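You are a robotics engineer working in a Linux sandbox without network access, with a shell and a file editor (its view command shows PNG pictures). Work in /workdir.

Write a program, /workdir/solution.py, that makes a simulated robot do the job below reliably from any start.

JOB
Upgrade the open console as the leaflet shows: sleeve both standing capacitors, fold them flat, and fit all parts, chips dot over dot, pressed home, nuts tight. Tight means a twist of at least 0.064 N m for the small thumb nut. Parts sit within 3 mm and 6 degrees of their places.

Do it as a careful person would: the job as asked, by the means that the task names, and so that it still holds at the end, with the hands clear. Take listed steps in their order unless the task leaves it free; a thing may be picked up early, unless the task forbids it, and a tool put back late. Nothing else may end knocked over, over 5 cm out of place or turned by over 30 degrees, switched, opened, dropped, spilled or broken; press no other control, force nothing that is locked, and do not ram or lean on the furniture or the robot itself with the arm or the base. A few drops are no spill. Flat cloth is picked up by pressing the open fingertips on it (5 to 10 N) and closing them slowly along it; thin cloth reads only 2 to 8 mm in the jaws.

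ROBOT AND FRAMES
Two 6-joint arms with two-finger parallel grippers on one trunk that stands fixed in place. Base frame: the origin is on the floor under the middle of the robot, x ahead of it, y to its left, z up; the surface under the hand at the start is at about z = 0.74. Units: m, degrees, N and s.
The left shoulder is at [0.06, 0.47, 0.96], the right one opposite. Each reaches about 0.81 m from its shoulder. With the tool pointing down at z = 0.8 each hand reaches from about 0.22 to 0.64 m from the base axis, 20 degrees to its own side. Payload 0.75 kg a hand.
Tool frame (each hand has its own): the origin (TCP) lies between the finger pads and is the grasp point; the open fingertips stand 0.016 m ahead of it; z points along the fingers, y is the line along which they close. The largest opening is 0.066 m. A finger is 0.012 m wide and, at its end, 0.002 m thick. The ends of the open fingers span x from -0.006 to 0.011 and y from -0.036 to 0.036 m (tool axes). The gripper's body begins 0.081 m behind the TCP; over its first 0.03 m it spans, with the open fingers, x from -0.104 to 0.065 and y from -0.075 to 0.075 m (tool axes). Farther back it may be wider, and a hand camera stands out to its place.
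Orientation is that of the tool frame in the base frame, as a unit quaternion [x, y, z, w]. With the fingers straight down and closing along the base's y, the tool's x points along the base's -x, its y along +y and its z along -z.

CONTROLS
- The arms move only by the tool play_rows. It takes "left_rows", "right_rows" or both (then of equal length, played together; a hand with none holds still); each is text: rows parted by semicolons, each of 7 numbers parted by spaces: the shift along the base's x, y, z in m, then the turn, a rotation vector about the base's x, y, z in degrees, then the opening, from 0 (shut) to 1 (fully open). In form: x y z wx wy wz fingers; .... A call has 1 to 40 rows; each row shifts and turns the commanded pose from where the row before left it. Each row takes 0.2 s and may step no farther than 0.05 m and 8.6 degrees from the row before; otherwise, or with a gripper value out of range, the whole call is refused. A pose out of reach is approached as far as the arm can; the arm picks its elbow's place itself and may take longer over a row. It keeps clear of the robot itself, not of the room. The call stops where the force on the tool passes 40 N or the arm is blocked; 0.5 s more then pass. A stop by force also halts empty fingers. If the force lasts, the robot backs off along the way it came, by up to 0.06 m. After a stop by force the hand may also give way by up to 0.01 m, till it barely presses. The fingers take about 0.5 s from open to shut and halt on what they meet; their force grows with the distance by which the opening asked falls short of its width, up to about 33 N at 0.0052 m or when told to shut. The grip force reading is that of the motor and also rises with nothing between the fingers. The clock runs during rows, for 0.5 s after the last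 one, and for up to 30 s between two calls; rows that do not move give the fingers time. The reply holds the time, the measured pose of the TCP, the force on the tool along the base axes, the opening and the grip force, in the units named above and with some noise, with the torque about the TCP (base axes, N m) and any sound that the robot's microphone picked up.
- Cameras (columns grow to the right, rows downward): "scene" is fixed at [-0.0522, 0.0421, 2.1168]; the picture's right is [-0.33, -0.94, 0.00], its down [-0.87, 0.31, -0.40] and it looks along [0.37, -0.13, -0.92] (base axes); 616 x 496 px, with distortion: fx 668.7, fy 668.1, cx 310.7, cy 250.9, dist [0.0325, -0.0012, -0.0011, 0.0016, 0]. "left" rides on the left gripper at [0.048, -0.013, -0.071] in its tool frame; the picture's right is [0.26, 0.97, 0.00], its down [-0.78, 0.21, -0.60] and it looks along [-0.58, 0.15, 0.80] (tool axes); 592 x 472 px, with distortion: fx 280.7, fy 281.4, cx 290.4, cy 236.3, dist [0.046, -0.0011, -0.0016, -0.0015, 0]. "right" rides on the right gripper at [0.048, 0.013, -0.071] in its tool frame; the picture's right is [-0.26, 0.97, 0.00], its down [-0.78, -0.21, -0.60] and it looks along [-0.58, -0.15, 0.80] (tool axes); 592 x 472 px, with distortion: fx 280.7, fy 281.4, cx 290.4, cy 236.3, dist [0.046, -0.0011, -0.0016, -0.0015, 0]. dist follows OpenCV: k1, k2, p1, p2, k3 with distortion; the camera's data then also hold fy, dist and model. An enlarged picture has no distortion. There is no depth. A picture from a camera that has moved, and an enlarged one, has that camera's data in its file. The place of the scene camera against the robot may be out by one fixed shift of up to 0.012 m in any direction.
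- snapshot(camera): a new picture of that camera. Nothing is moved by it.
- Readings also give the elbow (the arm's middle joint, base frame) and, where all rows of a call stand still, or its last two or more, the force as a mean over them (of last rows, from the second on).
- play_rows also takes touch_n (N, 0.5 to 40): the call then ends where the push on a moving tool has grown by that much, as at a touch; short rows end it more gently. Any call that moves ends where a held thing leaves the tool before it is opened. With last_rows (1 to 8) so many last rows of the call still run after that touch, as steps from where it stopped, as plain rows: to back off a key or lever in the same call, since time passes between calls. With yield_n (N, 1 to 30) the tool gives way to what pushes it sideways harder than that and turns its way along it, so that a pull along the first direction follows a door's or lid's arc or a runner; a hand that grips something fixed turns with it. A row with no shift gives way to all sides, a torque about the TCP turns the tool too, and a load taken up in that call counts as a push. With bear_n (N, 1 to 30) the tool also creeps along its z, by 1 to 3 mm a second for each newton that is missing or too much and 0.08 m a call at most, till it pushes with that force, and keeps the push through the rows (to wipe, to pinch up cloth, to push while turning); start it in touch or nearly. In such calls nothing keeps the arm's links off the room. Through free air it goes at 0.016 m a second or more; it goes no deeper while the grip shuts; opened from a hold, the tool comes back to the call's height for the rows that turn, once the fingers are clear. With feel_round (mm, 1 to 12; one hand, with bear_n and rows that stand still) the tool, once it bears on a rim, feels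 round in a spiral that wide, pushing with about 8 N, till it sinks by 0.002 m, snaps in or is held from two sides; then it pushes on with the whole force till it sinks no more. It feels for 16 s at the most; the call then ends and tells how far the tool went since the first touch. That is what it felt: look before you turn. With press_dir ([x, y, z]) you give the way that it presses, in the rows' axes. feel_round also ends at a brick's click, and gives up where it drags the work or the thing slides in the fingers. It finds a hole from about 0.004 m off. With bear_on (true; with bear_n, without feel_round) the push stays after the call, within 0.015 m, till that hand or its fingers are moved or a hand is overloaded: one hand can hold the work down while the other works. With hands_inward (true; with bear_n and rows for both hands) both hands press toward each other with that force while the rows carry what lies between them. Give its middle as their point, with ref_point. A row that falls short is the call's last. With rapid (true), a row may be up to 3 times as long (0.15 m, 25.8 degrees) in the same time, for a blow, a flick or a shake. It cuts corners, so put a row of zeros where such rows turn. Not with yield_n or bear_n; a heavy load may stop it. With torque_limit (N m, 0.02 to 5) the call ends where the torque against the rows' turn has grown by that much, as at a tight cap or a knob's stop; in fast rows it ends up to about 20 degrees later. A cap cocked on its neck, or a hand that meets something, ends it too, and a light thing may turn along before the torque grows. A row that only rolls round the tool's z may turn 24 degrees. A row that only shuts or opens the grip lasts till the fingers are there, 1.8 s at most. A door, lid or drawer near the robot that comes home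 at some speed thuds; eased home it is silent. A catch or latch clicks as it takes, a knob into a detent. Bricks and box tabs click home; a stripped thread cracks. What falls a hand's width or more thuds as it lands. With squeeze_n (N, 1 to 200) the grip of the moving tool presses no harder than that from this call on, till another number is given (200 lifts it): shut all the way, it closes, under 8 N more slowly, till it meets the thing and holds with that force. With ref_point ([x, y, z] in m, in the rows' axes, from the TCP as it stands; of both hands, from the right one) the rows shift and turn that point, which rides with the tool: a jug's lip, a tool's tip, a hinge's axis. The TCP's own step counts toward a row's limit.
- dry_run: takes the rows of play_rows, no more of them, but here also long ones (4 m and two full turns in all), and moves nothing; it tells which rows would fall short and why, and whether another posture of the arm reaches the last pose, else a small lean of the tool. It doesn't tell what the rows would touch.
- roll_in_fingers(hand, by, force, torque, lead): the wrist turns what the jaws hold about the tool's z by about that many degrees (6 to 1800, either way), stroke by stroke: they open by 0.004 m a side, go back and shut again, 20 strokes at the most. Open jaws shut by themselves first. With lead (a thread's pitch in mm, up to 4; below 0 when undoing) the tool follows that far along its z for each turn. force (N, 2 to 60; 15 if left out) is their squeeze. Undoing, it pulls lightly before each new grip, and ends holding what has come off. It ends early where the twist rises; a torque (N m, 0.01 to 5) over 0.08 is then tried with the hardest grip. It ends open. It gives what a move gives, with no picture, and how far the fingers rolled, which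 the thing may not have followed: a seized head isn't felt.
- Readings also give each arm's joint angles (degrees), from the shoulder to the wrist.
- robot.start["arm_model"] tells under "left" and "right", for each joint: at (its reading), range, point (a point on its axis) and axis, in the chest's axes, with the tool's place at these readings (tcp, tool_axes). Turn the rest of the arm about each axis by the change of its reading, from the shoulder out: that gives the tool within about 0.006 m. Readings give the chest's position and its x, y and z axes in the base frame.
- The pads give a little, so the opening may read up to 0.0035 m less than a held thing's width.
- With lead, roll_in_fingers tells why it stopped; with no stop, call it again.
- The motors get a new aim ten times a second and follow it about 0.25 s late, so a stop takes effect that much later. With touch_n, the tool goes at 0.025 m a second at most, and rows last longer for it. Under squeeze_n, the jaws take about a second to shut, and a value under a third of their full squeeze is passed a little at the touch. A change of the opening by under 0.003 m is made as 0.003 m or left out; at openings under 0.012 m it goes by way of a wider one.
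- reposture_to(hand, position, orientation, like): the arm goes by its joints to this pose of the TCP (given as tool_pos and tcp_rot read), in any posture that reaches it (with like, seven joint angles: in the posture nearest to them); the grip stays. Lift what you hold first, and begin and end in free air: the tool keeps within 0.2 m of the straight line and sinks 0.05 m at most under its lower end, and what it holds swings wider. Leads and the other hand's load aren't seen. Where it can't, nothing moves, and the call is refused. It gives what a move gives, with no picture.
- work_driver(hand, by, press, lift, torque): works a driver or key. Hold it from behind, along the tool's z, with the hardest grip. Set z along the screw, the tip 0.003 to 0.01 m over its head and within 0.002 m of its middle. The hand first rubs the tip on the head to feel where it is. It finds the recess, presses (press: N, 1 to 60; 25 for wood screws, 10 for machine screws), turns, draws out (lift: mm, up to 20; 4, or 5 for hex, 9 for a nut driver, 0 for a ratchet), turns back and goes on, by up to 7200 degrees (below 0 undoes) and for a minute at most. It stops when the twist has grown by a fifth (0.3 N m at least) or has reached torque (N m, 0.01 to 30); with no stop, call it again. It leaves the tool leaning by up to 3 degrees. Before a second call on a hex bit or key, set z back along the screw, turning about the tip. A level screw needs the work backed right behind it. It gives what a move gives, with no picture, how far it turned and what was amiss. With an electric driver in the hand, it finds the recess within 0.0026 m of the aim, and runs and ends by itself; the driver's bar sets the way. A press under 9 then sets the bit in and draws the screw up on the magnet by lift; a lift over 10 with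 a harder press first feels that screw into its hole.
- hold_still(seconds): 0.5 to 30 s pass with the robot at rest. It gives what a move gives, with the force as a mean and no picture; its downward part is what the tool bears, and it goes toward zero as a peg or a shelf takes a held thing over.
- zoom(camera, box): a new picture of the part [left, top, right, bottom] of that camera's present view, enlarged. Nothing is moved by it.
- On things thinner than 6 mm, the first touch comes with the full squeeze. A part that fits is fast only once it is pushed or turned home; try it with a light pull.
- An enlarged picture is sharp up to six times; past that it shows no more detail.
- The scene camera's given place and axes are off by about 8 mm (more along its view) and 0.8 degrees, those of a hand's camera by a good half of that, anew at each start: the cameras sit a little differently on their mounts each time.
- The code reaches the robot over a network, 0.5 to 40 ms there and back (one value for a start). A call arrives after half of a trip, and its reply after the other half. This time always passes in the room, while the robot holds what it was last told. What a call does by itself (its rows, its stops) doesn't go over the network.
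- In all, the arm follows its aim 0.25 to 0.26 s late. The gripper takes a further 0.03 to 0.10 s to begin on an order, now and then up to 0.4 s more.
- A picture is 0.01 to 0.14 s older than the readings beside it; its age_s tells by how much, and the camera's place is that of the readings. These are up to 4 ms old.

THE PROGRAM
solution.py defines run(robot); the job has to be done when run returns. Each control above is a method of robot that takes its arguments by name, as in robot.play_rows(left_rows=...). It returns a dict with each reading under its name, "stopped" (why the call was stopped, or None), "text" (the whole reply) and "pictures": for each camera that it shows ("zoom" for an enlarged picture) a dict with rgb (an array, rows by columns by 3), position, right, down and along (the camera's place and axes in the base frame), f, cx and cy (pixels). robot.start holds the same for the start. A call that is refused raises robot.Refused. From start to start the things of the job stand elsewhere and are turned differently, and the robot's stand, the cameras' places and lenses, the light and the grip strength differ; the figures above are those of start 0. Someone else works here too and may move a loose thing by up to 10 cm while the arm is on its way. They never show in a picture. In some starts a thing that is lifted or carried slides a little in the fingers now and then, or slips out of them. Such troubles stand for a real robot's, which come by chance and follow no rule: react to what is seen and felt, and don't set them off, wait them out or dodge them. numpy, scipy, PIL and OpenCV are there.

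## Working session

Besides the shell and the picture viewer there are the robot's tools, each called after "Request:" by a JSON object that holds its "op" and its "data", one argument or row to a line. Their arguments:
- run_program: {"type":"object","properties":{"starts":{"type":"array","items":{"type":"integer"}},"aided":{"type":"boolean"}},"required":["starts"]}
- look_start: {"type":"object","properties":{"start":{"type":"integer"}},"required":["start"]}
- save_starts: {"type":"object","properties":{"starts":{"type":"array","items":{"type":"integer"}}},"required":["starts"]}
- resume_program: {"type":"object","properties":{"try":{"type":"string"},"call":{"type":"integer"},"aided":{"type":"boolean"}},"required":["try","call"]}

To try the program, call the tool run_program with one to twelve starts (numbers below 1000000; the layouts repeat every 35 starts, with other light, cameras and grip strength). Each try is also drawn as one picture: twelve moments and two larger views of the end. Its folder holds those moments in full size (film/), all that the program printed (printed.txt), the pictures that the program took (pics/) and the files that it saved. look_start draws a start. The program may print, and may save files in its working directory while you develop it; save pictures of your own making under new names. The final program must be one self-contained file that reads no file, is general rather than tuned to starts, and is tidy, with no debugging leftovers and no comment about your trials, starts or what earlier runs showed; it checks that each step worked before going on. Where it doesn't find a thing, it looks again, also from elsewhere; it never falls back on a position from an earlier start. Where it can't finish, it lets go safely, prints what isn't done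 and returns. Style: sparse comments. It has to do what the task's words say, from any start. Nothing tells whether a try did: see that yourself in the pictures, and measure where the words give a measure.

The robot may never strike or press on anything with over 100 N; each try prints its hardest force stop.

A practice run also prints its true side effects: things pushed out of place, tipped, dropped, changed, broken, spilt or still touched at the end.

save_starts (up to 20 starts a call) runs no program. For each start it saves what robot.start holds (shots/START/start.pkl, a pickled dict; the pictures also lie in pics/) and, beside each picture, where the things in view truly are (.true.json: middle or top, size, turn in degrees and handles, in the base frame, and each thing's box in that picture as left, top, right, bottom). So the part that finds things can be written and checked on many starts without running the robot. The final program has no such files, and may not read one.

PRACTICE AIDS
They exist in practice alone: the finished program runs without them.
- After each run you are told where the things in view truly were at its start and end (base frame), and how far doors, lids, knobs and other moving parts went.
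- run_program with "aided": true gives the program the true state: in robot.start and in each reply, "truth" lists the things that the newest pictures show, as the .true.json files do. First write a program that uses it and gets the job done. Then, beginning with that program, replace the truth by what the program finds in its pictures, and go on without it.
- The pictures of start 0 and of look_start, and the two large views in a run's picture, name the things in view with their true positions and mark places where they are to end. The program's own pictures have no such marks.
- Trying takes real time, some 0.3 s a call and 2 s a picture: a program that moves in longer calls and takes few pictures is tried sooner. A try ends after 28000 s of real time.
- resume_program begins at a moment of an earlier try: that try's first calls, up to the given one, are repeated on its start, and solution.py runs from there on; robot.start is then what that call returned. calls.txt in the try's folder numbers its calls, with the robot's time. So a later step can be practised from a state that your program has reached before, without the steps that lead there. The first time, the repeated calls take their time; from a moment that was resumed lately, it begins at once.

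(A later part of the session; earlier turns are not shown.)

```bash
cd /workdir && cat src/i_hands.py src/j_job.py 2>/dev/null || ls src
```

```text
from h_plan import *


# ---------------------------------------------------------------- picking and placing

def about_tips(M):
    return shift(TIP_MIDDLE) @ M @ shift(-TIP_MIDDLE)


SLIDES = [about_tips(pose(rot(EY, turn * DEG), (x, 0, z))) for turn in (-20, -10, 0, 10, 20) for x in (-3, 0, 3) for z in (-3, 0, 3, 6)]


def leans(part):
    ups = np.array([(rest @ like)[2, :3] for rest in part.kind.rests for like in part.kind.likes])
    return part.kind in (CARD, JACK) or angle(ups, part.pose[2, :3]).min() > 4 * DEG


def turn_between(kind, A, B):
    return min(apart(A @ like, B)[1] for like in kind.likes)


def same(a, b):
    return a.kind is b.kind and norm(a.middle - b.middle) < 2 and turn_between(a.kind, a.pose, b.pose) < 12 * DEG


def descend(arm, M, rises, tolerance=0.7):
    """Comes down to M by way of the given heights, trimming the aim at each; returns the last miss."""
    for rise in rises:
        goal = shift(0, 0, rise) @ M
        for _ in range(3):
            arm.line(goal, learn=0.0)
            miss = arm.tips - apply(goal, TIP_MIDDLE)
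            spy.log('descend', rise, miss)  #dev
            if norm(miss[:2]) < tolerance + 0.12 * max(rise, 0) or rise < 2:
                break
        if rise > 2:
            arm.correct(0.55, rest=0)
    return miss


def feel_in(arm, tool_at, start, rest, sways=2):
    """Lowers the tool till it bears, and feels round if that is above rest; tool_at gives its pose for a height."""
    def height():
        return arm.tips[2] - apply(tool_at(0), TIP_MIDDLE)[2]

    descend(arm, tool_at(start - 2.5), (2.5,), 0.2)
    aim, pushed, tries = start, 0.0, 0
    while height() > rest - 4 and aim > rest - 12:
        before = height()
        if pushed < 3.8:
            step = 2 if before > start - 8 or before < rest + 4 or pushed else 4
            aim -= step
            arm.line(tool_at(aim), learn=None if pushed or before < rest + 3 else 0.0)
            fall = before - height()
            pushed = 0.0 if fall > 0.6 * step and (not pushed or fall > 2) else max(pushed + step - fall, 0)
            spy.log('feel', aim, arm.tips - apply(tool_at(0), TIP_MIDDLE), pushed, arm.force[2])  #dev
        elif before < rest + 1.4 or tries == sways:
            break
        else:
            tries += 1
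            arm.correct(1.0, height=0)
            arm.sway(1 + tries)
            pushed = max(pushed - before + height(), 0)
            spy.log('sway', tries, aim, arm.tips - apply(tool_at(0), TIP_MIDDLE))  #dev
    return height()


def see_held(arm):
    """Measures how the load sits in the fingers, also where it has slid."""
    kind = arm.load.kind
    view = arm.look_at(apply(arm.tool @ arm.held, kind.middle), 2 * kind.radius + 16)
    shape, matcher = kind.shape, Matcher(view, 0.35 * view.f / 90)

    def fitted(held, anchor, loose):
        prior = carried(stiffness((loose, 0.3, 0.8 * loose), (1, 4 * loose, 1.5)), shift(-TIP_MIDDLE) @ anchor)
        M = matcher.match(shape, arm.tool @ held, 2, False)[1]
        return fit_edges(shape, view, M, 0.8 * view.f / 90, prior, arm.tool @ anchor)

    if arm.lost_load:
        raise Trouble(f'the {kind.name} has slipped out')
    fit = fitted(arm.held, arm.taken, 1)
    if fit.score < 0.8:
        slid = max((S @ arm.held for S in SLIDES), key=lambda held: matcher.match(shape, arm.tool @ held, 2, False)[0])
        other = fitted(slid, slid, 2)
        ranges = [norm(apply(f.pose, kind.middle) - view.camera[:3, 3]) for f in (fit, other)]
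        if other.score > max(fit.score + 0.06 + 0.025 * np.ptp(ranges), 0.4):
            spy.log('slid', fit.score, other.score, untwist(shift(-TIP_MIDDLE) @ inv(arm.tool) @ other.pose @ inv(arm.taken) @ shift(TIP_MIDDLE)) / [1, 1, 1, DEG, DEG, DEG])  #dev
            fit, arm.taken = other, inv(arm.tool) @ other.pose
    spy.log('held', fit.score, fit.seen, untwist(shift(-TIP_MIDDLE) @ inv(arm.tool) @ fit.pose @ inv(arm.taken) @ shift(TIP_MIDDLE)) / [1, 1, 1, DEG, DEG, DEG], arm.gap); spy.show(view, 'held', (shape, fit.pose))  #dev
    if fit.score > 0.35:
        arm.held = inv(arm.tool) @ fit.pose
    return fit


class Hands(Eyes):
    """Takes loose parts up and puts them down; doubted is a part that has to be looked at again."""

    def __init__(self, robot):
        super().__init__(robot)
        self.barred, self.doubted = [], None

    def confirm(self, arm, part):
        """Makes sure from close by that a part lies as it is thought to."""
        kind, point, tilt = part.kind, self.ground(part.middle), 4 if leans(part) else 1.2
        view = arm.look_at(part.middle, 2 * kind.radius + 44)
        fit = track(kind.shape, view, part.pose, 9, about_middle(kind, part.pose, (6, 6, 1.2), (tilt, tilt, 4)), (-6, 0, 6), grain=0.4)
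        sight = Sight(self, view, point)
        own = sight.judge(kind, fit)
        rivals = [p for p in sight.parts(self.kinds(), point, 12, self.terrain(bare=True)) if overlap(p, own) > 0.3 and not same(p, own)]
        beaten = any(p.worth > 1.15 * own.worth + 20 for p in rivals) or mark_shows(view, kind, fit.pose) is False
        spy.log('confirm', kind.name, fit.score, untwist(inv(part.pose) @ fit.pose) / [1, 1, 1, DEG, DEG, DEG], 'own', own.worth, own.likeness, [(p.kind.name, round(p.worth)) for p in rivals], beaten); spy.show(view, 'confirm', (kind.shape, fit.pose))  #dev
        if (own.likeness < 0.1 and fit.score < 0.62) or (beaten and part.studied < 2):
            raise Trouble(f'the {kind.name} does not lie as it seemed to')
        part.pose = fit.pose

    def pick(self, part, move):
        arm, kind = move.arm, part.kind
        self.clear_for(arm)
        self.doubted, part.pose = part, part.pose @ move.like
        arm.opening = min(move.width + 26, JAWS)
        travel(arm, arm.solve(shift(0, 0, 30) @ part.pose @ move.hold), self.terrain())
        self.confirm(arm, part)
        rise = np.clip(part.top + 7 - apply(part.pose @ move.hold, TIP_MIDDLE)[2], 9, 24)
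        arm.line(shift(0, 0, rise) @ part.pose @ move.hold)
        view = arm.look_at(part.middle, 2 * kind.radius + 10)
        fit = track(kind.shape, view, part.pose, 3, about_middle(kind, part.pose, (2, 2, 0.8), (1, 1, 2)), grain=0.4)
        spy.log('refit', kind.name, fit.score, untwist(inv(part.pose) @ fit.pose) / [1, 1, 1, DEG, DEG, DEG]); spy.show(view, 'refit', (kind.shape, fit.pose))  #dev
        if fit.score < 0.2 and part.studied < 2:
            raise Trouble(f'the {kind.name} has gone')
        part.pose, arm.opening = fit.pose, move.openings[0]
        grasp = part.pose @ move.hold
        self.barred.append((arm.side, grasp))
        room = self.terrain([part]).tip_room(grasp[None], arm.opening)[0]
        depth = -max(room, 0) - 1.5 if room < 1.3 else 0
        miss = descend(arm, grasp, (rise - 3, 3, depth), 0.25 * (arm.opening - move.width))
        if miss[2] > 1.2 - depth:
            arm.line(shift(0, 0, depth - min(miss[2], 3)) @ grasp, learn=None)
        spy.log('at grasp', room, arm.tips - apply(grasp, TIP_MIDDLE))  #dev
        arm.grip(0, kind.squeeze, 5)
        held = inv(arm.tool) @ part.pose
        middle, across = apply(held, kind.middle), held[:3, move.axis] * np.sign(held[1, move.axis])
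        arm.held = arm.taken = shift(middle * [1, 0, 1]) @ pose(swing(across, EY)) @ shift(-middle) @ held
        spy.log('gripped', arm.gap, move.width, arm.reply[arm.side + '_gripper_force'])  #dev
        if abs(arm.gap - move.width + 0.4) > 2.6:
            if arm.gap < 1.5 and sum(apart(tool, grasp)[0] < 30 for _, tool in self.barred) > 1:
                self.phantoms.append(part)
            arm.grip(move.openings[0])
            raise Trouble(f'the {kind.name} was not caught')
        arm.load, arm.slipped, self.doubted = part, False, None
        self.forget(part)
        arm.rise(28)

    def hover(self, arm, M):
        """Carries the load to a pose in the air and sees how it sits in the fingers."""
        kind = arm.load.kind
        travel(arm, arm.solve(M @ inv(arm.held)), self.terrain(), apply(arm.held, lattice(kind.outer.min(0), kind.outer.max(0), 12)))
        return see_held(arm)

    def let_go(self, arm, opening):
        part, arm.load = arm.load, None
        if part not in self.fitted:
            part.pose, self.doubted = arm.tool @ arm.held, part
        arm.grip(opening, rest=4)
        arm.rise(np.clip(part.top + 15 - arm.tips[2], 18, 36))
        arm.grip(opening + 22)
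        return part

    def set_down(self, arm, target, opening):
        self.hover(arm, shift(0, 0, 24) @ target)
        descend(arm, target @ inv(arm.held), (10, 3, -1.5), 2)
        part = self.let_go(arm, opening)
        sure = part.kind not in CHIPS or part.dotted
        laid = Part(part.kind, shift((part.middle - apply(target, part.kind.middle)) * [1, 1, 0]) @ target, part.worth, part.worth / (0.6 if sure else 0.3))
        laid.dotted, self.doubted = part.dotted, None
        self.clues = [c for c in self.clues if overlap(c, laid) < 0.2] + [laid]
        self.sort_clues()

    def move_aside(self, part):
        move = plan(self, part, None, self.barred)
        self.pick(part, move)
        self.set_down(move.arm, move.target, move.openings[1])

    def hand_at(self, point, across, tilts=range(-32, 33, 8), gap=0.0):
        """The arm and the pose that best bring the fingertips to a point, closing along a level line."""
        R = np.array([rot(np.cross(across, EZ), tilt * DEG) @ rot(across, lean * DEG) @ np.c_[np.cross(EZ, y), y, -EZ]
                      for y in (across, -across) for tilt in tilts for lean in range(-40, 41, 8)])
        tools, land = poses(R, point - R @ TIP_MIDDLE), self.terrain()
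        costs = np.array([hand_cost(arm, tools, land, gap, lean_cost=1.5) + 0.1 * effort(np.nan_to_num(arm.solve(tools)), arm.goal)
                          for arm in self.arms])
        if not np.isfinite(costs.min()):
            raise Trouble('out of reach')
        side, k = np.unravel_index(np.argmin(costs), costs.shape)
        self.clear_for(self.arms[side])
        return self.arms[side], tools[k]

    def recover(self):
        """Brings the hands up and empty after a mishap, and looks at what it may have changed."""
        jolted = any(arm.adrift for arm in self.arms)
        for arm in self.arms:
            if arm.lost_load:
                self.doubted, arm.load = Part(arm.load.kind, arm.tool @ arm.held), None
                self.sort_clues()
            if self.terrain().tip_room(arm.tool[None], arm.gap, True)[0] < 24 + 20 * bool(arm.load):
                arm.grip(0 if arm.load else arm.gap + 4)
                arm.rise(36)
            if arm.load:
                self.set_down(arm, place_for_load(self, arm), arm.gap + 8)
        if jolted:
            self.check_console()
        part, self.doubted = self.doubted, None
        if part:
            self.recheck(part)
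from i_hands import *


# ---------------------------------------------------------------- the job

# Heights over its seat: where a part first meets the console, where it stops unforced, and below which it is in.
ENTRIES = {SLEEVE: (30, 0, 12), SPACER: (19, 0, 9), CARD: (9, 1, 3.2), NUT: (6, 4, 5.4), LID: (9, 1, 4.5), SINK: (17, 0, 6),
           JACK: (7, 1, 3.5), GUIDE: (15, 0, 7), **dict.fromkeys(CHIPS, (4, 1, 3.1))}
SNAPPING = (*CHIPS, CARD, LID, JACK)
RESTS_ON = {CARD: SPACER, NUT: CARD, GRAPHICS: CARD}
STROKE, NUT_RUN, TIGHT = 150 * DEG, 1600 * DEG, 0.13
PATIENCE = 4000
PATIENCE = 2900  #dev


def sits(kind, M, seat):
    """Whether a part at M is in its seat, if not yet home."""
    off = apply(M, kind.middle) - apply(seat, kind.middle)
    aside, above = {SLEEVE: (4.5, 5), NUT: (2.2, 6.5)}.get(kind, (2.2, 2.8))
    return norm(off[:2]) < aside and off[2] < above and turn_between(kind, M, seat) < (20 if kind.round else 8) * DEG


class Job(Hands):
    def __init__(self, robot):
        super().__init__(robot)
        self.seated, self.troubled, self.searches, self.station = {}, False, 0, None

    def locate(self, kind):
        """The likeliest loose part of a kind; if there is none, searches once more and returns None."""
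        for _ in range(8):
            part = max((p for p in self.loose if p.kind is kind), key=lambda p: p.likeness, default=None)
            if part is None:
                break
            unsure = kind in CHIPS and part.pose[2, 2] > 0.7 and not part.dotted
            if part.studied > 1 or (part.likeness > (0.55, 0.3)[part.studied] and not unsure):
                return part
            self.study(part)
        self.searches += 1
        card = next((p for p in self.loose if p.kind is CARD), None)
        if self.searches > 7:
            raise Hopeless(f'no {kind.name} was found')
        if self.searches == 2 and card:
            place = card.middle
            self.move_aside(card)
            self.scan([place], 220, 70)
        else:
            self.phantoms = self.phantoms if self.searches < 5 else []
            self.search(kind, self.searches - 1 - bool(card and self.searches > 2))

    def make_room(self, part):
        """Looks again at a part that offers no hold, then clears its neighbours away, and at last distrusts it."""
        if part.studied < 2:
            return self.study(part)
        for other in sorted(self.loose, key=lambda p: norm(p.middle - part.middle) - p.kind.radius):
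            if other is not part and norm(other.middle - part.middle) < other.kind.radius + part.kind.radius + 14:
                with contextlib.suppress(NoHold):
                    return self.move_aside(other)
        self.phantoms.append(part)
        self.forget(part)

    def see_board_under(self, arm, seat):
        kind = arm.load.kind
        middle = apply(seat, kind.middle)
        view = arm.look_at(apply(self.console, middle), 130, False)
        board = self.see_console(view, [(kind.shape, arm.tool @ arm.held)], middle)
        spy.show(view, 'both', (self.board(), board.pose if board else self.console), (kind.shape, arm.tool @ arm.held))  #dev
        if board is None:
            arm.adrift = True
            raise Trouble('the console is not where it was')

    def offer(self, arm, seat, aside):
        """Lines the load up over its seat and lowers it in; returns the height at which it stays."""
        kind = arm.load.kind
        entry, rest, inside = ENTRIES[kind]

        def tool_at(height):
            return self.console @ shift(*aside, height) @ seat @ inv(arm.held)

        if self.hover(arm, self.console @ shift(0, 0, entry + 16) @ seat).score < 0.25:
            raise Trouble(f'the {kind.name} has turned in the fingers')
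        for height in (entry + 9, entry + 5):
            if height < entry + 9:
                see_held(arm)
            self.see_board_under(arm, seat)
            if kind is not SLEEVE and self.terrain().tip_room(tool_at(rest)[None], arm.gap)[0] < -2.5:
                raise Trouble(f'the {kind.name} has slid too far')
            arm.line(tool_at(height))
        left = feel_in(arm, tool_at, entry + 2.5, rest)
< truncated lines 301-323 >
...  left = self.offer(arm, seat, self.random.normal(0, 0.5, 2) * (attempt > 1))
                if left < inside or (kind in SNAPPING and 'snap' in arm.heard):
                    return
                arm.rise(max(entry + 12 - left, 8))
            except Trouble:
                if arm.lost_load and apart(arm.tool @ arm.held, self.console @ seat)[0] < entry + 26:
                    spy.log('stayed behind', kind.name, arm.gap)  #dev
                    return
                raise
        raise Trouble(f'the {kind.name} does not go in')

    def count_in(self, n, part):
        part.seat, self.seated[n] = shift(STEPS[n][1]), part
        part.pose = self.console @ part.seat
        self.fitted.append(part)

    def place(self, n):
        """Brings a part to the seat of step n, or at least a move nearer to it."""
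        kind, seat = STEPS[n][0], self.console @ shift(STEPS[n][1])
        for part in self.loose:
            if part.kind is kind and sits(kind, part.pose, seat):
                spy.log('found in its seat', kind.name)  #dev
                self.count_in(n, part)
                self.phantoms.append(part)
                return self.forget(part)
        part = self.locate(kind)
        if part is None or sits(kind, part.pose, seat):
            return
        try:
            move = plan(self, part, None if kind in CHIPS and not part.dotted and part.studied < 3 else seat, self.barred)
        except NoHold:
            spy.log('no hold', kind.name, part.middle, part.studied, part.likeness)  #dev
            return self.make_room(part)
        arm, seat = move.arm, inv(self.console) @ move.target
        self.pick(part, move)
        if not move.final:
            return self.set_down(arm, move.target, move.openings[1])
        if kind is NUT:
            q = arm.solve(move.target @ NUT.likes @ inv(arm.held))
            seat = seat @ NUT.likes[np.argmin(np.where(arm.reaches(q), np.abs(q[:, 5] + 0.85 * STROKE), 9))]
        self.put_in(arm, seat)
        try:
            if kind in SNAPPING and not arm.lost_load:
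                arm.grip(0, 200)
                press(arm, (10, 18, 24))
                arm.push(3, squeeze_n=5)
        finally:
            self.count_in(n, part)
            part.fast = kind in SNAPPING and 'snap' in arm.heard
            self.let_go(arm, move.openings[1])
        if not part.fast and kind is not NUT:
            part.fast = self.in_place(n, arm) and kind not in SNAPPING

    def in_place(self, n, arm=None):
        """Tells whether the part of step n is in its seat; if not, it counts as loose again."""
        part = self.seated[n]
        kind, middle = part.kind, apply(part.seat, part.kind.middle)
        self.fitted.remove(part)
        try:
            for attempt in range(3):
                point, size = apply(self.console, middle), kind.radius + 100
                view = arm.look_at(point, size) if arm and not attempt else self.look_down(point, 170, size, whim=0.25 * attempt)
                if view is None:
                    continue
                self.see_console(view, [(kind.shape, self.console @ part.seat)], middle)
                M = self.console @ part.seat
                fit = track(kind.shape, view, shift(0, 0, 2 * (kind is NUT)) @ M, 4, about_middle(kind, M, (3, 3, 1.2), 2), grain=0.4)
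                spy.log('in place', kind.name, fit.score, apply(fit.pose, kind.middle) - apply(M, kind.middle), apart(fit.pose, M)[1] / DEG, mark_shows(view, kind, fit.pose)); spy.show(view, 'seat', (self.board(), self.console), (kind.shape, fit.pose))  #dev
                wrong_way = kind in CHIPS and mark_shows(view, kind, fit.pose) is False
                if fit.score > (0.37 if kind is SINK else 0.45) and sits(kind, fit.pose, M) and not wrong_way:
                    return True
        finally:
            self.fitted.append(part)
        self.fitted.remove(self.seated.pop(n))
        self.recheck(Part(kind, self.console @ part.seat))
        return False

    def press_top(self, n):
        """Presses a part home with the shut fingertips."""
        part = self.seated[n]
        spot = apply(part.seat, [0, 0, part.kind.outer[:, 2].max()])
        arm, M = self.hand_at(apply(self.console, spot) + EZ, self.console[:3, int(part.kind in (LID, JACK))])
        R = M[:3, :3]
        tip = TIP_MIDDLE + 4.5 * np.clip(-R[2, 0] / 0.06, -1, 1) * EX

        def tool_at(height):
            return pose(R, apply(self.console, spot + height * EZ) - R @ tip)

        arm.opening, arm.heard = 34, []
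        travel(arm, arm.solve(tool_at(24)), self.terrain())
        self.see_console(arm.look_at(apply(self.console, spot), 120), near=spot)
        arm.grip(0, 200)
        descend(arm, tool_at(0), (10,), 1)
        feel_in(arm, tool_at, 5, 0, 0)
        press(arm, (12, 20, 27 + 3 * min(part.presses, 1)))
        part.fast, part.presses = 'snap' in arm.heard, part.presses + 1
        arm.rise(24)
        arm.grip(45)
        part.fast = part.fast or (self.in_place(n, arm) and part.presses > 2)

    def tighten(self, n):
        """Runs a nut down its stud stroke by stroke, at last slowly and with the hardest grip."""
        nut = self.seated[n]
        foot = nut.seat[:3, 3]
        arm, M = self.hand_at(apply(self.console, foot + 5 * EZ), self.console[:3, 0])
        R = arm.tool_at(np.r_[arm.solve(M)[:5], -STROKE])[:3, :3]

        def tool_at(height):
            return pose(R, apply(self.console, foot + height * EZ) - R @ [1, 0, TIP])

        arm.opening = 26
        travel(arm, arm.solve(tool_at(28)), self.terrain())
        self.see_console(arm.look_at(apply(self.console, foot), 110), near=foot)
        descend(arm, tool_at(5), (14,))
        strikes = 0
        try:
            while not nut.fast:
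                slowly = nut.turned > NUT_RUN
                descend(arm, tool_at(5), (3, 0))
                arm.grip(0, 200 if slowly else 15, 4)
                spy.log('stroke', nut.turned / DEG, apply(inv(self.console) @ arm.tool, [0, 0, TIP]) - foot, arm.gap, 'drift', apply(self.console, foot) - apply(self.station, foot))  #dev
                if abs(arm.gap - 13) > 2.2 or nut.turned > 3 * NUT_RUN:
                    break
                back = (apply(self.station, foot) - apply(self.console, foot)) * [1, 1, 0]
                q = arm.solve(shift(back / max(norm(back) / 3, 1)) @ tool_at(5))
                for to in np.linspace(-STROKE, STROKE, 26)[1:] if slowly else [STROKE]:
                    arm.roll(q, to, rest=3 if slowly else 1)
                    strikes = tally_twist(arm, strikes) if slowly else 0
                    if strikes > 2:
                        nut.fast = True
                        break
                nut.turned += 2 * STROKE
                if not nut.fast:
                    arm.grip(26)
                    arm.roll(arm.solve(tool_at(8)), -STROKE)
                    arm.correct(0.6)
                    view = arm.look_at(apply(self.console, foot), 100)
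                    self.see_console(view, near=foot)
                    spy.show(view, 'nut', (self.board(), self.console))  #dev
        finally:
            arm.grip(24, rest=3)
        arm.rise(26)
        if not nut.fast and self.in_place(n, arm):
            nut.turned = min(nut.turned, 2 * NUT_RUN)

    def fit(self, n):
        if n not in self.seated:
            self.place(n)
        elif STEPS[n][0] is NUT:
            self.tighten(n)
        elif STEPS[n][0] in SNAPPING:
            self.press_top(n)
        else:
            part = self.seated[n]
            part.fast = self.in_place(n)
        return self.done(n)

    def fold(self, k):
        """Pushes a sleeved capacitor over along its arc with the shut fingers."""
        sleeve = self.seated[k]

        def pivot(degrees):
            return pose(rot(EX, degrees * DEG), (*CAPACITORS[k], CAP_PIVOT))

        def tool_at(degrees, clear):
            return pose(R, apply(self.console @ pivot(degrees), [0, 4.3 + clear, 18]) - R @ TIP_MIDDLE)

        middle = apply(pivot(45), [0, 5, 18])
        arm, M = self.hand_at(apply(self.console, middle), self.console[:3, 1])
        R, arm.opening = M[:3, :3], 30
        travel(arm, arm.solve(shift(0, 0, 30) @ tool_at(0, 13)), self.terrain())
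        self.see_console(arm.look_at(apply(self.console, middle), 130), near=middle)
        arm.opening = 0
        descend(arm, tool_at(0, 13), (14, 0), 1.5)
        arm.through(arm.solve(np.array([tool_at(a, 2 - a / 45) for a in range(0, 91, 6)])), learn=None)
        arm.line(tool_at(90, -5), learn=None)
        spy.log('folded', arm.tips - apply(tool_at(90, 0), TIP_MIDDLE), arm.force, arm.heard)  #dev
        arm.line(tool_at(90, 34), learn=None)
        self.folded[k], sleeve.seat = True, pivot(90) @ shift(0, 0, 2)
        arm.grip(50)
        view = arm.look_at(apply(self.console, middle), 110)
        self.see_console(view, near=middle)
        fits = [track(SLEEVE.shape, view, self.console @ pivot(a) @ shift(0, 0, 2), 1.5, stiffness((1, 1, 2.5), 1), grain=0.4) for a in (90, 75, 60, 40, 20, 0)]
        spy.log('fold', np.array([f.score for f in fits]), untwist(inv(self.console @ sleeve.seat) @ fits[0].pose)); spy.show(view, 'fold', (self.board(), self.console), (SLEEVE.shape, fits[0].pose))  #dev
        if fits[0].score < max(0.4, *[f.score - 0.03 for f in fits]):
            self.folded[k], sleeve.seat = False, pivot(0) @ shift(0, 0, 2)
        self.set_console(self.console, middle)
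        return self.folded[k]

    def farthest_seat(self, M):
        shoulders = np.array([arm.chain.shoulder for arm in self.arms])
        return max(norm((apply(M, at) - shoulders)[:, :2]).min() + 65 * (kind is NUT) for kind, at in STEPS)

    def draw_console(self):
        """Draws the console a little nearer by its video socket where a seat is at the end of the arms' reach."""
        if self.farthest_seat(self.console) < 680:
            return True
        if self.station is None:
            steps = [shift(x, y, 0) for x in range(-32, 1, 2) for y in range(-24, 25, 2) if np.hypot(x, y) < 34.5]
            self.station = min(steps, key=lambda S: max(self.farthest_seat(S @ self.console), 672) + 0.05 * norm(S[:3, 3])) @ self.console
        way = (self.station - self.console)[:3, 3] * [1, 1, 0]
        if norm(way) < 5:
            return True
        for part in self.loose:
            if np.any(np.all(np.abs(apply(inv(self.station) @ part.pose, part.kind.skin)[:, :2]) < [140, 96], 1)):
                self.move_aside(part)
                return False
        spot = np.array([25, -4, PCB + 1])
        arm, M = self.hand_at(apply(self.console, spot), self.console[:3, 1], (0,), 30)
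        arm.opening = 30
        travel(arm, arm.solve(shift(0, 0, 30) @ M), self.terrain())
        self.see_console(arm.look_at(apply(self.console, spot), 130), near=spot)
        M = shift(apply(self.console, spot) - apply(M, TIP_MIDDLE)) @ M
        descend(arm, M, (12, 4, -1))
        try:
            arm.grip(0, 200, 4)
            spy.log('drag', way, arm.gap, arm.tips - apply(M, TIP_MIDDLE))  #dev
            if abs(arm.gap - 19) < 3:
                arm.line(shift(way) @ M, 4, learn=None)
                spy.log('dragged', arm.tips - apply(M, TIP_MIDDLE), arm.force)  #dev
                arm.relax()
                self.set_console(shift((arm.tips - apply(M, TIP_MIDDLE)) * [1, 1, 0]) @ self.console)
        finally:
            arm.grip(30, rest=3)
        arm.rise(34)
        if self.see_console(arm.look_at(apply(self.console, spot), 130)) is None:
            self.check_console()
        return False

    def persist(self, step, *args, attempts=18, patience=PATIENCE):
        """Repeats a step till it tells that it is done."""
        self.barred, self.searches = [], 0
        for _ in range(attempts):
            if max(arm.reply['t'] for arm in self.arms) > patience:
                break
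            try:
                if self.troubled:
                    self.recover()
                self.troubled = False
                if step(*args):
                    return True
            except Exception as trouble:
                spy.log('TROUBLE', trouble) if isinstance(trouble, Trouble) else spy.crash()  #dev
                if not isinstance(trouble, Trouble) and _ > 2: self.troubled = True; break  #dev
                self.troubled = True
                if isinstance(trouble, Hopeless):
                    break
        return False

    def done(self, n):
        return n in self.seated and self.seated[n].fast

    def assemble(self):
        for n, (kind, _) in enumerate(STEPS):
            if not self.done(n) and all(self.done(m) for m, (other, _) in enumerate(STEPS) if other is RESTS_ON.get(kind)):
                self.persist(self.fit, n)
                spy.log('STEP', n, kind.name, self.done(n))  #dev
            for k in (0, 1) if n == 1 else ():
                if self.done(k) and not self.folded[k]:
                    self.persist(self.fold, k, attempts=4)

    def work(self):
        self.prepare()
        self.survey()
        self.persist(self.draw_console, attempts=8)
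        self.station = self.console
        self.assemble()
        # Nothing snaps on the heat sink and the guide, so they are checked last; what is missing gets a second turn.
        for n, (kind, _) in enumerate(STEPS):
            if kind in (SINK, GUIDE) and self.done(n):
                self.persist(self.look_over, n, attempts=2)
        self.assemble()

    def look_over(self, n):
        return n not in self.seated or self.in_place(n)

    def withdraw(self):
        for arm in self.arms:
            self.park(arm)
        return True

    def left_to_do(self):
        return ([f'fit the {kind.name}' for n, (kind, _) in enumerate(STEPS) if not self.done(n)]
                + ['fold a capacitor' for folded in self.folded if not folded])


def press(arm, forces):
    """Pushes down ever harder till something snaps home."""
    arm.goal = arm.q.copy()
    for force in forces:
        if 'snap' not in arm.heard:
            arm.push(force)
            spy.log('press', force, arm.tips - apply(arm.tool_at(arm.goal), TIP_MIDDLE), arm.force, arm.heard)  #dev


def tally_twist(arm, strikes):
    """Adds up the evidence that a nut is tight; the torque reading is too noisy to trust once."""
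    twist = arm.twist()
    if twist > TIGHT:
        twist = min(twist, arm.twist(True) + 0.02)
    if twist < 0.6 * TIGHT and strikes < 2:
        return 0
    return strikes + int(twist > TIGHT) + int(twist > 1.45 * TIGHT)


def run(robot):
    robot = spy.start(robot)  #dev
    job = Job(robot)
    try:
        job.work()
    except Exception as error:
        print('Stopped:', error)
        spy.crash()  #dev
        job.troubled = True
    job.persist(job.withdraw, attempts=4, patience=np.inf)
    undone = job.left_to_do()
    print('Not done: ' + ', '.join(undone) if undone else 'The console is upgraded.')
    spy.log('END', undone, spy.cpu())  #dev
```

```bash
cd /workdir && sed -n 68,104p src/j_job.py; cat src/f_bench.py src/g_sight.py
```

```text
            arm.adrift = True
            raise Trouble('the console is not where it was')

    def offer(self, arm, seat, aside):
        """Lines the load up over its seat and lowers it in; returns the height at which it stays."""
        kind = arm.load.kind
        entry, rest, inside = ENTRIES[kind]

        def tool_at(height):
            return self.console @ shift(*aside, height) @ seat @ inv(arm.held)

        if self.hover(arm, self.console @ shift(0, 0, entry + 16) @ seat).score < 0.25:
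            raise Trouble(f'the {kind.name} has turned in the fingers')
        for height in (entry + 9, entry + 5):
            if height < entry + 9:
                see_held(arm)
            self.see_board_under(arm, seat)
            if kind is not SLEEVE and self.terrain().tip_room(tool_at(rest)[None], arm.gap)[0] < -2.5:
                raise Trouble(f'the {kind.name} has slid too far')
            arm.line(tool_at(height))
        left = feel_in(arm, tool_at, entry + 2.5, rest)
        spy.log('left', kind.name, left)  #dev
        if kind is NUT and left < inside + 0.5:
            # A nut that has caught the thread stays behind under a light pull.
            arm.roll(arm.solve(shift(0, 0, -3) @ arm.tool), STROKE)
            arm.grip(0, 4)
            arm.rise(14)
            arm.grip(0, kind.squeeze)
        elif left > inside or kind in SNAPPING:
            return left
        see_held(arm)
        self.see_board_under(arm, seat)
        off = apply(inv(self.console) @ arm.tool @ arm.held, kind.middle) - apply(seat, kind.middle)
        spy.log('seen at', off)  #dev
        return off[2] if norm(off[:2]) < (4.8 if kind.round else 2.5) else entry

    def put_in(self, arm, seat):
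from e_room import *


# ---------------------------------------------------------------- the bench

CONSOLE, TRAY = Shape(console_pieces(), 2.0), Shape(tray_pieces(), 4.0)
MAT_EDGE = Shape([MAT, *MAT_LINES, box(300, 720, (-5, 5), weight=0), box((150, 400), 600, (-5, 5), weight=0)], 3.0, 150)
PARKED = {'left': (270, 375, 1010), 'right': (280, -450, 1010)}


def level(M, z):
    """The same place and heading, level and at the given height."""
    return pose(rot(EZ, np.arctan2(M[1, 0], M[0, 0])), (M[0, 3], M[1, 3], z))


def green_outline(view):
    """The middle and heading of the largest green patch, and whether it has the board's size."""
    rgb = view.soft(1.5)
    green = (rgb[..., 1] > 1.12 * rgb[..., 0] + 6) & (rgb[..., 1] > 1.08 * rgb[..., 2] + 3) & (view.blocked == 0)
    green = cv2.morphologyEx(green.astype(np.uint8), cv2.MORPH_CLOSE, np.ones((7, 7), np.uint8))
    patches = cv2.findContours(cv2.morphologyEx(green, cv2.MORPH_OPEN, np.ones((5, 5), np.uint8)),
                               cv2.RETR_EXTERNAL, cv2.CHAIN_APPROX_NONE)[0]
    grounds = [view.on_level(c[:, 0], FLOOR + PCB)[:, :2].astype(np.float32) for c in patches]
    grounds = [g for g in grounds if norm(g.mean(0) - [470, -50]) < 300]
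    if not grounds:
        return None
    middle, size, heading = cv2.minAreaRect(max(grounds, key=cv2.contourArea))
    return pose(rot(EZ, (heading + 90 * (size[0] < size[1])) * DEG), (*middle, FLOOR))


class Part:
    """A part and where it lies; once it is fitted, seat is its pose on the console."""

    def __init__(self, kind, M, worth=0.0, area=1.0):
        self.kind, self.pose, self.worth, self.area = kind, M, worth, area
        self.seat, self.dotted, self.fast, self.studied, self.presses, self.turned = None, False, False, 0, 0, 0.0

    @property
    def likeness(self):
        return self.worth / self.area

    @property
    def middle(self):
        return apply(self.pose, self.kind.middle)

    @property
    def top(self):
        return apply(self.pose, self.kind.outer)[:, 2].max()


class Bench:
    """What is known of the bench, and how the arms are measured against it."""

    def __init__(self, robot):
        self.robot = robot
        self.arms = [Arm(robot, side) for side in ('right', 'left')]
        self.console = self.tray = self.mat = None
        self.fitted, self.loose, self.clutter, self.folded, self.surveyed = [], [], [], [False, False], False
        self.random = np.random.default_rng(0)
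        self._board = None, None

    def set_console(self, M, near=None):
        """Takes the console as level; a point on it that is given stays where M has it."""
        self.console = level(M, FLOOR)
        if near is not None:
            self.console = shift(apply(M, near) - apply(self.console, near)) @ self.console
        for part in self.fitted:
            part.pose = self.console @ part.seat

    def capacitor(self, k):
        """The pose on the console of a capacitor's pivot, with z along the capacitor."""
        return pose(rot(EX, np.pi / 2 * self.folded[k]), (*CAPACITORS[k], CAP_PIVOT))

    def board(self):
        """The console with all that is fitted, as one shape."""
        state = [p.seat.tobytes() for p in self.fitted] + self.folded
        if state != self._board[0]:
            pieces = CONSOLE.pieces + [CAPACITOR.placed(self.capacitor(k), 0.3) for k in (0, 1)]
            for part in self.fitted:
                pieces += [p.placed(part.seat, 0.3) for p in part.kind.shape.pieces if p.weight >= 0.5]
            self._board = state, Shape(pieces, 2.0)
        return self._board[1]

    def terrain(self, without=(), bare=False):
        land = Terrain(TABLE)
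        x, y = (455, -50) if self.mat is None else self.mat[:2, 3]
        unsure = 50 * (self.mat is None)
        for lo, hi in (((0, -190), (175, 190)), ((0, -800), (950, y - 535)), ((x - 75 - unsure, y + 555 - unsure), (950, 800))):
            land.raise_to(corners((*lo, 0), (*hi, 0)), 2000)
        for rise in range(0, 330, 10):
            land.raise_to(corners((x + 162 - unsure + 0.25 * rise, y - 350, 0), (950, y + 240, 0)), TABLE + rise + 10)
        land.raise_to(corners((x + 175, y + 370, 0), (950, 800, 0)), TABLE + 50)
        if not self.surveyed:
            land.raise_to(corners((190, -800, 0), (950, 800, 0)), FLOOR + 35)
            land.raise_to(corners((x - 150, y - 210, 0), (950, y + 190, 0)), FLOOR + 62)
            return land
        land.add([box(300, 720, (-5, 0))] + TRAY.pieces, self.tray)
        land.add([box(262, 172, (0, PCB + (0 if bare else 2.6)))] + CONSOLE.pieces, self.console)
        for k in (0, 1):
            land.add([CAPACITOR, LEAD], self.console @ self.capacitor(k))
        for part in self.fitted + ([] if bare else self.loose + self.clutter):
            if part not in without:
                land.add(part.kind.hull, part.pose)
        return land

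    def parking(self, arm):
        return arm.solve(pose(rot(EY, np.pi), PARKED[arm.side]))

    def park(self, arm):
        travel(arm, self.parking(arm), self.terrain())

    def find_console(self, arm):
        """Finds the console with no knowledge of where it stands."""
        aim = np.array([470, -50, FLOOR + PCB])
        for attempt in range(6):
            q, rays = viewpoints(arm, aim, 380, self.terrain())
            cost = angle(rays, -EZ) + 0.3 * np.abs(q[:, 5] - q[:, 0]) + self.random.uniform(0, 0.2 * attempt, len(q))
            travel(arm, q[np.argmin(cost)], self.terrain())
            view = arm.look()
            M = green_outline(view)
            if M is not None:
                fits = [fit_edges(CONSOLE, view, M @ pose(rot(EZ, turn)), reach, stiffness(30, 8))
                        for turn in (0, np.pi) for reach in (12, 24)]
                fit = max(fits, key=lambda f: f.score)
                spy.log('find', [f.score for f in fits], fit.seen); spy.show(view, 'find', (CONSOLE, fit.pose))  #dev
                if fit.score > 0.45:
                    return view, fit
                aim = apply(M, [0, 0, PCB])
        raise Trouble('the console was not found')

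    def take_sighting(self, arm, view, fit):
        tool = inv(fit.pose) @ view.camera @ inv(arm.mount)
        doubt = 0.3 * np.linalg.inv(carried(fit.info, tool)) + np.linalg.inv(stiffness(0.35, 0.12))
        arm.learn(self.console @ tool, np.linalg.inv(doubt))

    def calibrate(self, arm):
        """Learns the arm's errors from pictures of the console, taken in unlike postures."""
        view, fit = self.find_console(arm)
        first = self.console is None
        if first:
            self.console = level(fit.pose, FLOOR)
        self.take_sighting(arm, view, fit)
        for attempt in range(14):
            misses = attempt + 1 - len(arm.sightings)
            point = self.console[:3, 3] + [-20, 50 if arm.side == 'left' else -50, PCB]
            q, rays = viewpoints(arm, point, (230, 190, 160)[min(attempt, 2)], self.terrain())
            seen = np.array([s[0] for s in arm.sightings])
            novelty = np.min(norm((q[:, None] - seen) * [3, 1.5, 1, 1, 2, 0.5]), 1)
            cost = 0.25 * effort(q, arm.goal) - novelty + 3 * np.maximum(angle(rays, -EZ) - 40 * DEG, 0)
            travel(arm, q[np.argmin(cost + self.random.uniform(0, 0.2 + 0.3 * misses, len(q)))], self.terrain())
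            view = arm.look((60, 0, 532, 376))
            wide = len(arm.sightings) < 4
            fit = track(CONSOLE, view, self.console, 45 if wide else 15, stiffness(20, 6), (-4, 0, 4) if wide else (0,))
            fit = fit_edges(CONSOLE, view, fit.pose, 8, stiffness(20, 6))
            spy.log('cal', fit.score, fit.seen, untwist(inv(self.console) @ fit.pose) / [1, 1, 1, DEG, DEG, DEG])  #dev
            if fit.score > 0.47 and fit.seen > 300:
                self.take_sighting(arm, view, fit)
            if len(arm.sightings) >= 7:
                break
        if len(arm.sightings) < 4:
            raise Trouble('the console could not be measured')
        spy.log('calibrated', arm.side, arm.offsets / DEG, untwist(arm.base), untwist(self.console))  #dev

    def square_up(self):
        """Shifts and turns all that is known so that the measured shoulders lie where the robot has them."""
        true = np.array([arm.chain.shoulder for arm in self.arms])
        seen = np.array([apply(arm.base, arm.chain.shoulder) for arm in self.arms])
        back = shift(true.mean(0) * [1, 1, 0]) @ pose(swing((seen[1] - seen[0]) * [1, 1, 0], true[1] - true[0]))
        back = back @ shift(-seen.mean(0) * [1, 1, 0])
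        self.console = back @ self.console
        for arm in self.arms:
            arm.base, arm.sightings = back @ arm.base, [(q, back @ tool, info) for q, tool, info in arm.sightings]
        spy.log('square', norm(seen[1] - seen[0]), untwist(self.console))  #dev

    def prepare(self):
        for arm in self.arms:
            arm.repose(self.parking(arm))
        for arm in self.arms:
            for turn in (0, 25, -25, 50):
                if turn:
                    travel(arm, self.parking(arm) + [0, 0, 0, 0, 0, turn * DEG], self.terrain())
                if arm.find_mount():
                    break
        for arm in self.arms:
            self.calibrate(arm)
            self.park(arm)
        self.square_up()
from g_paint import *


# ---------------------------------------------------------------- looking for parts

class Eyes(Bench):
    """Keeps clues to where parts lie, and shares the missing kinds out among them."""

    def __init__(self, robot):
        super().__init__(robot)
        self.clues, self.phantoms = [], []

    def clear_for(self, arm):
        for other in self.arms:
            if other is not arm and effort(other.q, self.parking(other)) > 12 * DEG:
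                self.park(other)

    def look_down(self, point, distance, size, arms=None, whim=0.0):
        """A picture of a point from as nearly overhead as can be; whim is how far off that it may be by chance."""
        land, best = self.terrain(), (np.inf, None, None)
        wish = unit(np.r_[np.tan(whim) * unit(self.random.normal(size=2)), -1])
        for farther in (0, 40, 90):
            for arm in arms or self.arms:
                q, rays = viewpoints(arm, point, distance + farther, land)
                cost = angle(rays, wish) + 0.1 * effort(q, arm.goal) + 0.1 * (effort(arm.q, self.parking(arm)) < 12 * DEG)
                if len(q) and cost.min() < best[0]:
                    best = cost.min(), arm, q[np.argmin(cost)]
            if best[0] < 50 * DEG:
                break
        _, arm, q = best
        if arm is None:
            return None
        self.clear_for(arm)
        arm.opening = JAWS
        travel(arm, q, land)
        return arm.look_at(point, size)

    def find_tray(self):
        """Finds the tray from a picture of each end."""
        guess, views = shift(*(self.console[:2, 3] - [20, 0]), FLOOR), []
        for attempt in range(3):
            for arm, side in zip(self.arms, (-1, 1)):
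                view = self.look_down(apply(guess, [0, 220 * side, 0]), 380, 480, [arm], 0.2 * attempt)
                views += [view] * (view is not None)
            starts = [shift(x, y, 0) @ guess for x in (-40, 0, 40) for y in (-40, 0, 40)]
            score, self.tray = best_in_views(TRAY, views[-2:], starts)
            if score > 0.4:
                self.mat = self.tray
                return
        raise Trouble('the tray was not found')

    def wanted(self):
        kinds = [kind for kind, _ in STEPS]
        for part in {*self.fitted, *[arm.load for arm in self.arms if arm.load]}:
            kinds.remove(part.kind)
        return kinds

    def kinds(self):
        return [kind for kind in KINDS if kind in self.wanted()]

    def on_console(self, point):
        return bool(np.all(np.abs(apply(inv(self.console), point)[:2]) < [131, 86]))

    def ground(self, point):
        return np.r_[point[:2], FLOOR + PCB * self.on_console(point)]

    def sort_clues(self):
        self.loose = share_out(self.clues, self.wanted())
        self.clutter = [c for c in self.clues if c.likeness > 0.5 and all(overlap(c, p) < 0.2 for p in self.loose)]

    def forget(self, part):
        self.clues = [c for c in self.clues if overlap(c, part) < 0.2]
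        self.sort_clues()

    def take_in(self, view, point, radius, expected=None, thorough=True):
        found = Sight(self, view, point, thorough).parts(self.kinds(), point, radius, self.terrain(bare=True), expected)
        for clue in found:
            clue.studied = expected.studied + 1 if expected else 0
            bars = [0.7 if p.kind is clue.kind else 0.4 for p in self.phantoms if overlap(clue, p) > 0.5]
            if clue.likeness > max([0.4 * self.on_console(clue.middle), 0.2 * min(clue.studied, 1), *bars]):
                self.clues.append(clue)
        self.sort_clues()
        spy.show(view, 'look', *[(p.kind.sketch, p.pose) for p in self.loose if p in found]); spy.state('look', point=point, radius=radius, tray=self.tray, mat=self.mat, console=self.console, seen=view.n)  #dev

    def scan(self, points, distance, radius, whim=0.0, until=None):
        """Looks round each point in turn, till there is a fair clue to the given kind."""
        for point in points:
            point = self.ground(point)
            view = self.look_down(point, distance, 2 * radius + 80, whim=whim)
            if view is not None:
                before = list(self.loose)
                self.take_in(view, point, radius)
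                if any(p.kind is until and p.likeness > 0.35 and p not in before for p in self.loose):
                    return True
        return False

    def grid(self, xs, ys):
        return [apply(self.mat, [x, y, 0]) for row, y in enumerate(ys) for x in xs[::1 - 2 * (row % 2)]]

    def survey(self):
        self.find_tray()
        views = [(point, self.look_down(point, 300, 245, [self.arms[int(point[1] > -10)]]))
                 for point in self.grid((-130, 0, 130), (375, 250, 125, 0, -125, -250, -375))]
        views = [(point, view) for point, view in views if view is not None]
        ends = [min(views, key=lambda v: norm(v[0] - apply(self.tray, [-150, y, 0])))[1] for y in (-220, 220)]
        self.mat, self.surveyed = mat_under(self.tray, ends), True
        spy.log('tray', untwist(self.tray), untwist(inv(self.tray) @ self.mat))  #dev
        while views:
            point, view = views.pop()
            self.take_in(view, point, 80, thorough=False)
        spy.log('survey', *[f'\n    {p.kind.name} {p.middle} up {p.pose[2, 2]:.2f} worth {p.worth:.0f} like {p.likeness:.2f} {p.dotted}' for p in self.loose + self.clutter])  #dev

    def study(self, part):
        """Replaces the clues at a part's place by what a close picture shows."""
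        point, radius = self.ground(part.middle), 24
        view = self.look_down(point, 170, 120, whim=0.25 * min(part.studied, 1))
        if view is None:
            part.studied += 1
            return
        self.clues = [c for c in self.clues if c is not part and (norm((c.middle - point)[:2]) > radius - 4 or in_view(view, c) < 0.8)]
        self.take_in(view, point, radius, part)
        spy.log('study', part.kind.name, point, *[f'{p.kind.name} {p.middle} up {p.pose[2, 2]:.2f} worth {p.worth:.0f} like {p.likeness:.2f} {p.dotted};' for p in self.loose if norm(p.middle - point) < 40])  #dev

    def look_round(self, kind, point):
        """Looks for a part that has been moved or dropped near a point."""
        spy.log('look round', kind.name, point)  #dev
        if not self.scan([point], 330, 110, until=kind):
            self.scan([point + [x, y, 0] for x, y in ((-60, -60), (60, -60), (60, 60), (-60, 60))], 260, 70, 0.15, kind)

    def recheck(self, part):
        self.study(part)
        if not any(p.kind is part.kind and p.likeness > 0.2 and norm((p.middle - part.middle)[:2]) < 30 for p in self.loose):
            self.look_round(part.kind, part.middle)

    def search(self, kind, attempt):
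        """Looks over the whole bench again, in another way at each attempt."""
        spy.log('search', kind.name, attempt)  #dev
        strips = self.grid((-168,), np.arange(-210, 211, 70)) + self.grid((168,), np.arange(210, -211, -70))
        board = [apply(self.console, [x, y, 0]) for x, y in ((-85, -42), (0, -42), (85, -42), (85, 42), (0, 42), (-85, 42))]
        ways = [(self.grid((-150, -30, 90, 170), np.arange(-420, 421, 120)), 250, 70), (strips, 180, 42), (board, 200, 52),
                (self.grid((-140, 0, 140), np.arange(520, -521, -130)), 300, 80)]
        if kind in (SLEEVE, MEMORY, GRAPHICS, SINK):
            ways[:2] = ways[1::-1]
        self.scan(*ways[attempt % len(ways)], 0.1 + 0.05 * attempt, kind)

    def see_console(self, view, screens=(), near=None):
        """Measures the console in a picture; tells whether that went well."""
        board = self.board()
        fit = track(board, view, self.console, 5, stiffness(4, 1), screens=screens, grain=0.5)
        if fit.score < 0.58:
            wide = track(board, view, self.console, 22, stiffness(10, 2), (-4, -2, 0, 2, 4), screens)
            fit = wide if wide.score > fit.score + 0.05 else fit
        spy.log('console', fit.score, fit.seen, untwist(inv(self.console) @ fit.pose) / [1, 1, 1, DEG, DEG, DEG])  #dev
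        if fit.score > 0.48:
            self.set_console(fit.pose, near)
        return fit if fit.score > 0.48 else None

    def check_console(self):
        """Finds the console again after it may have been moved."""
        for attempt in range(4):
            view = self.look_down(apply(self.console, [0, 0, PCB]), 260, 260, whim=0.2 * attempt)
            if view is not None:
                rough = track(self.board(), view, self.console, 45, stiffness(20, 3), range(-12, 13, 3))
                if rough.score > 0.45:
                    self.set_console(rough.pose)
                    return self.see_console(view)
            if attempt == 1:
                self.clear_for(self.arms[0])
                self.set_console(self.find_console(self.arms[0])[1].pose)


def best_in_views(shape, views, starts):
    """The level pose of a large shape that suits all the views best, and its score."""
    prior, best = stiffness((20, 20, 1), (0.3, 0.3, 1)), (0.0, starts[0])
    for view in views:
        M = max((track(shape, view, M, 25, prior, grain=1.6) for M in starts), key=lambda f: f.score).pose
        fits = [fit_edges(shape, other, M, 10, prior) for other in views]
        best = max(best, (np.mean([f.score for f in fits]), blend(fits[0].pose, fits[-1].pose, 0.5)), key=lambda b: b[0])
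    return best[0], level(best[1], FLOOR)


def mat_under(tray, views):
    """The mat's pose: the shift from the tray's at which its edge stands out most."""
    steps, score = np.array([[x, y, 0] for x in range(-25, 26) for y in range(-25, 26)]), 0
    for view in views:
        P, _, out, tone, *_ = MAT_EDGE.edges(apply(inv(tray), view.camera[:3, 3]))
        u = [view.project(apply(tray, (P + side * out)[(tone < 0) & (P[:, 0] < -150)] + steps[:, None])) for side in (-1.2, 1.2)]
        inside, outside = (sample(view.soft(1.5), v).sum(2) + 30 for v in u)
        score += np.sum(np.clip(np.log(outside / inside), 0, 0.5) * view.free(u[0]) * view.free(u[1]), 1)
    return tray @ shift(steps[np.argmax(score)])
```

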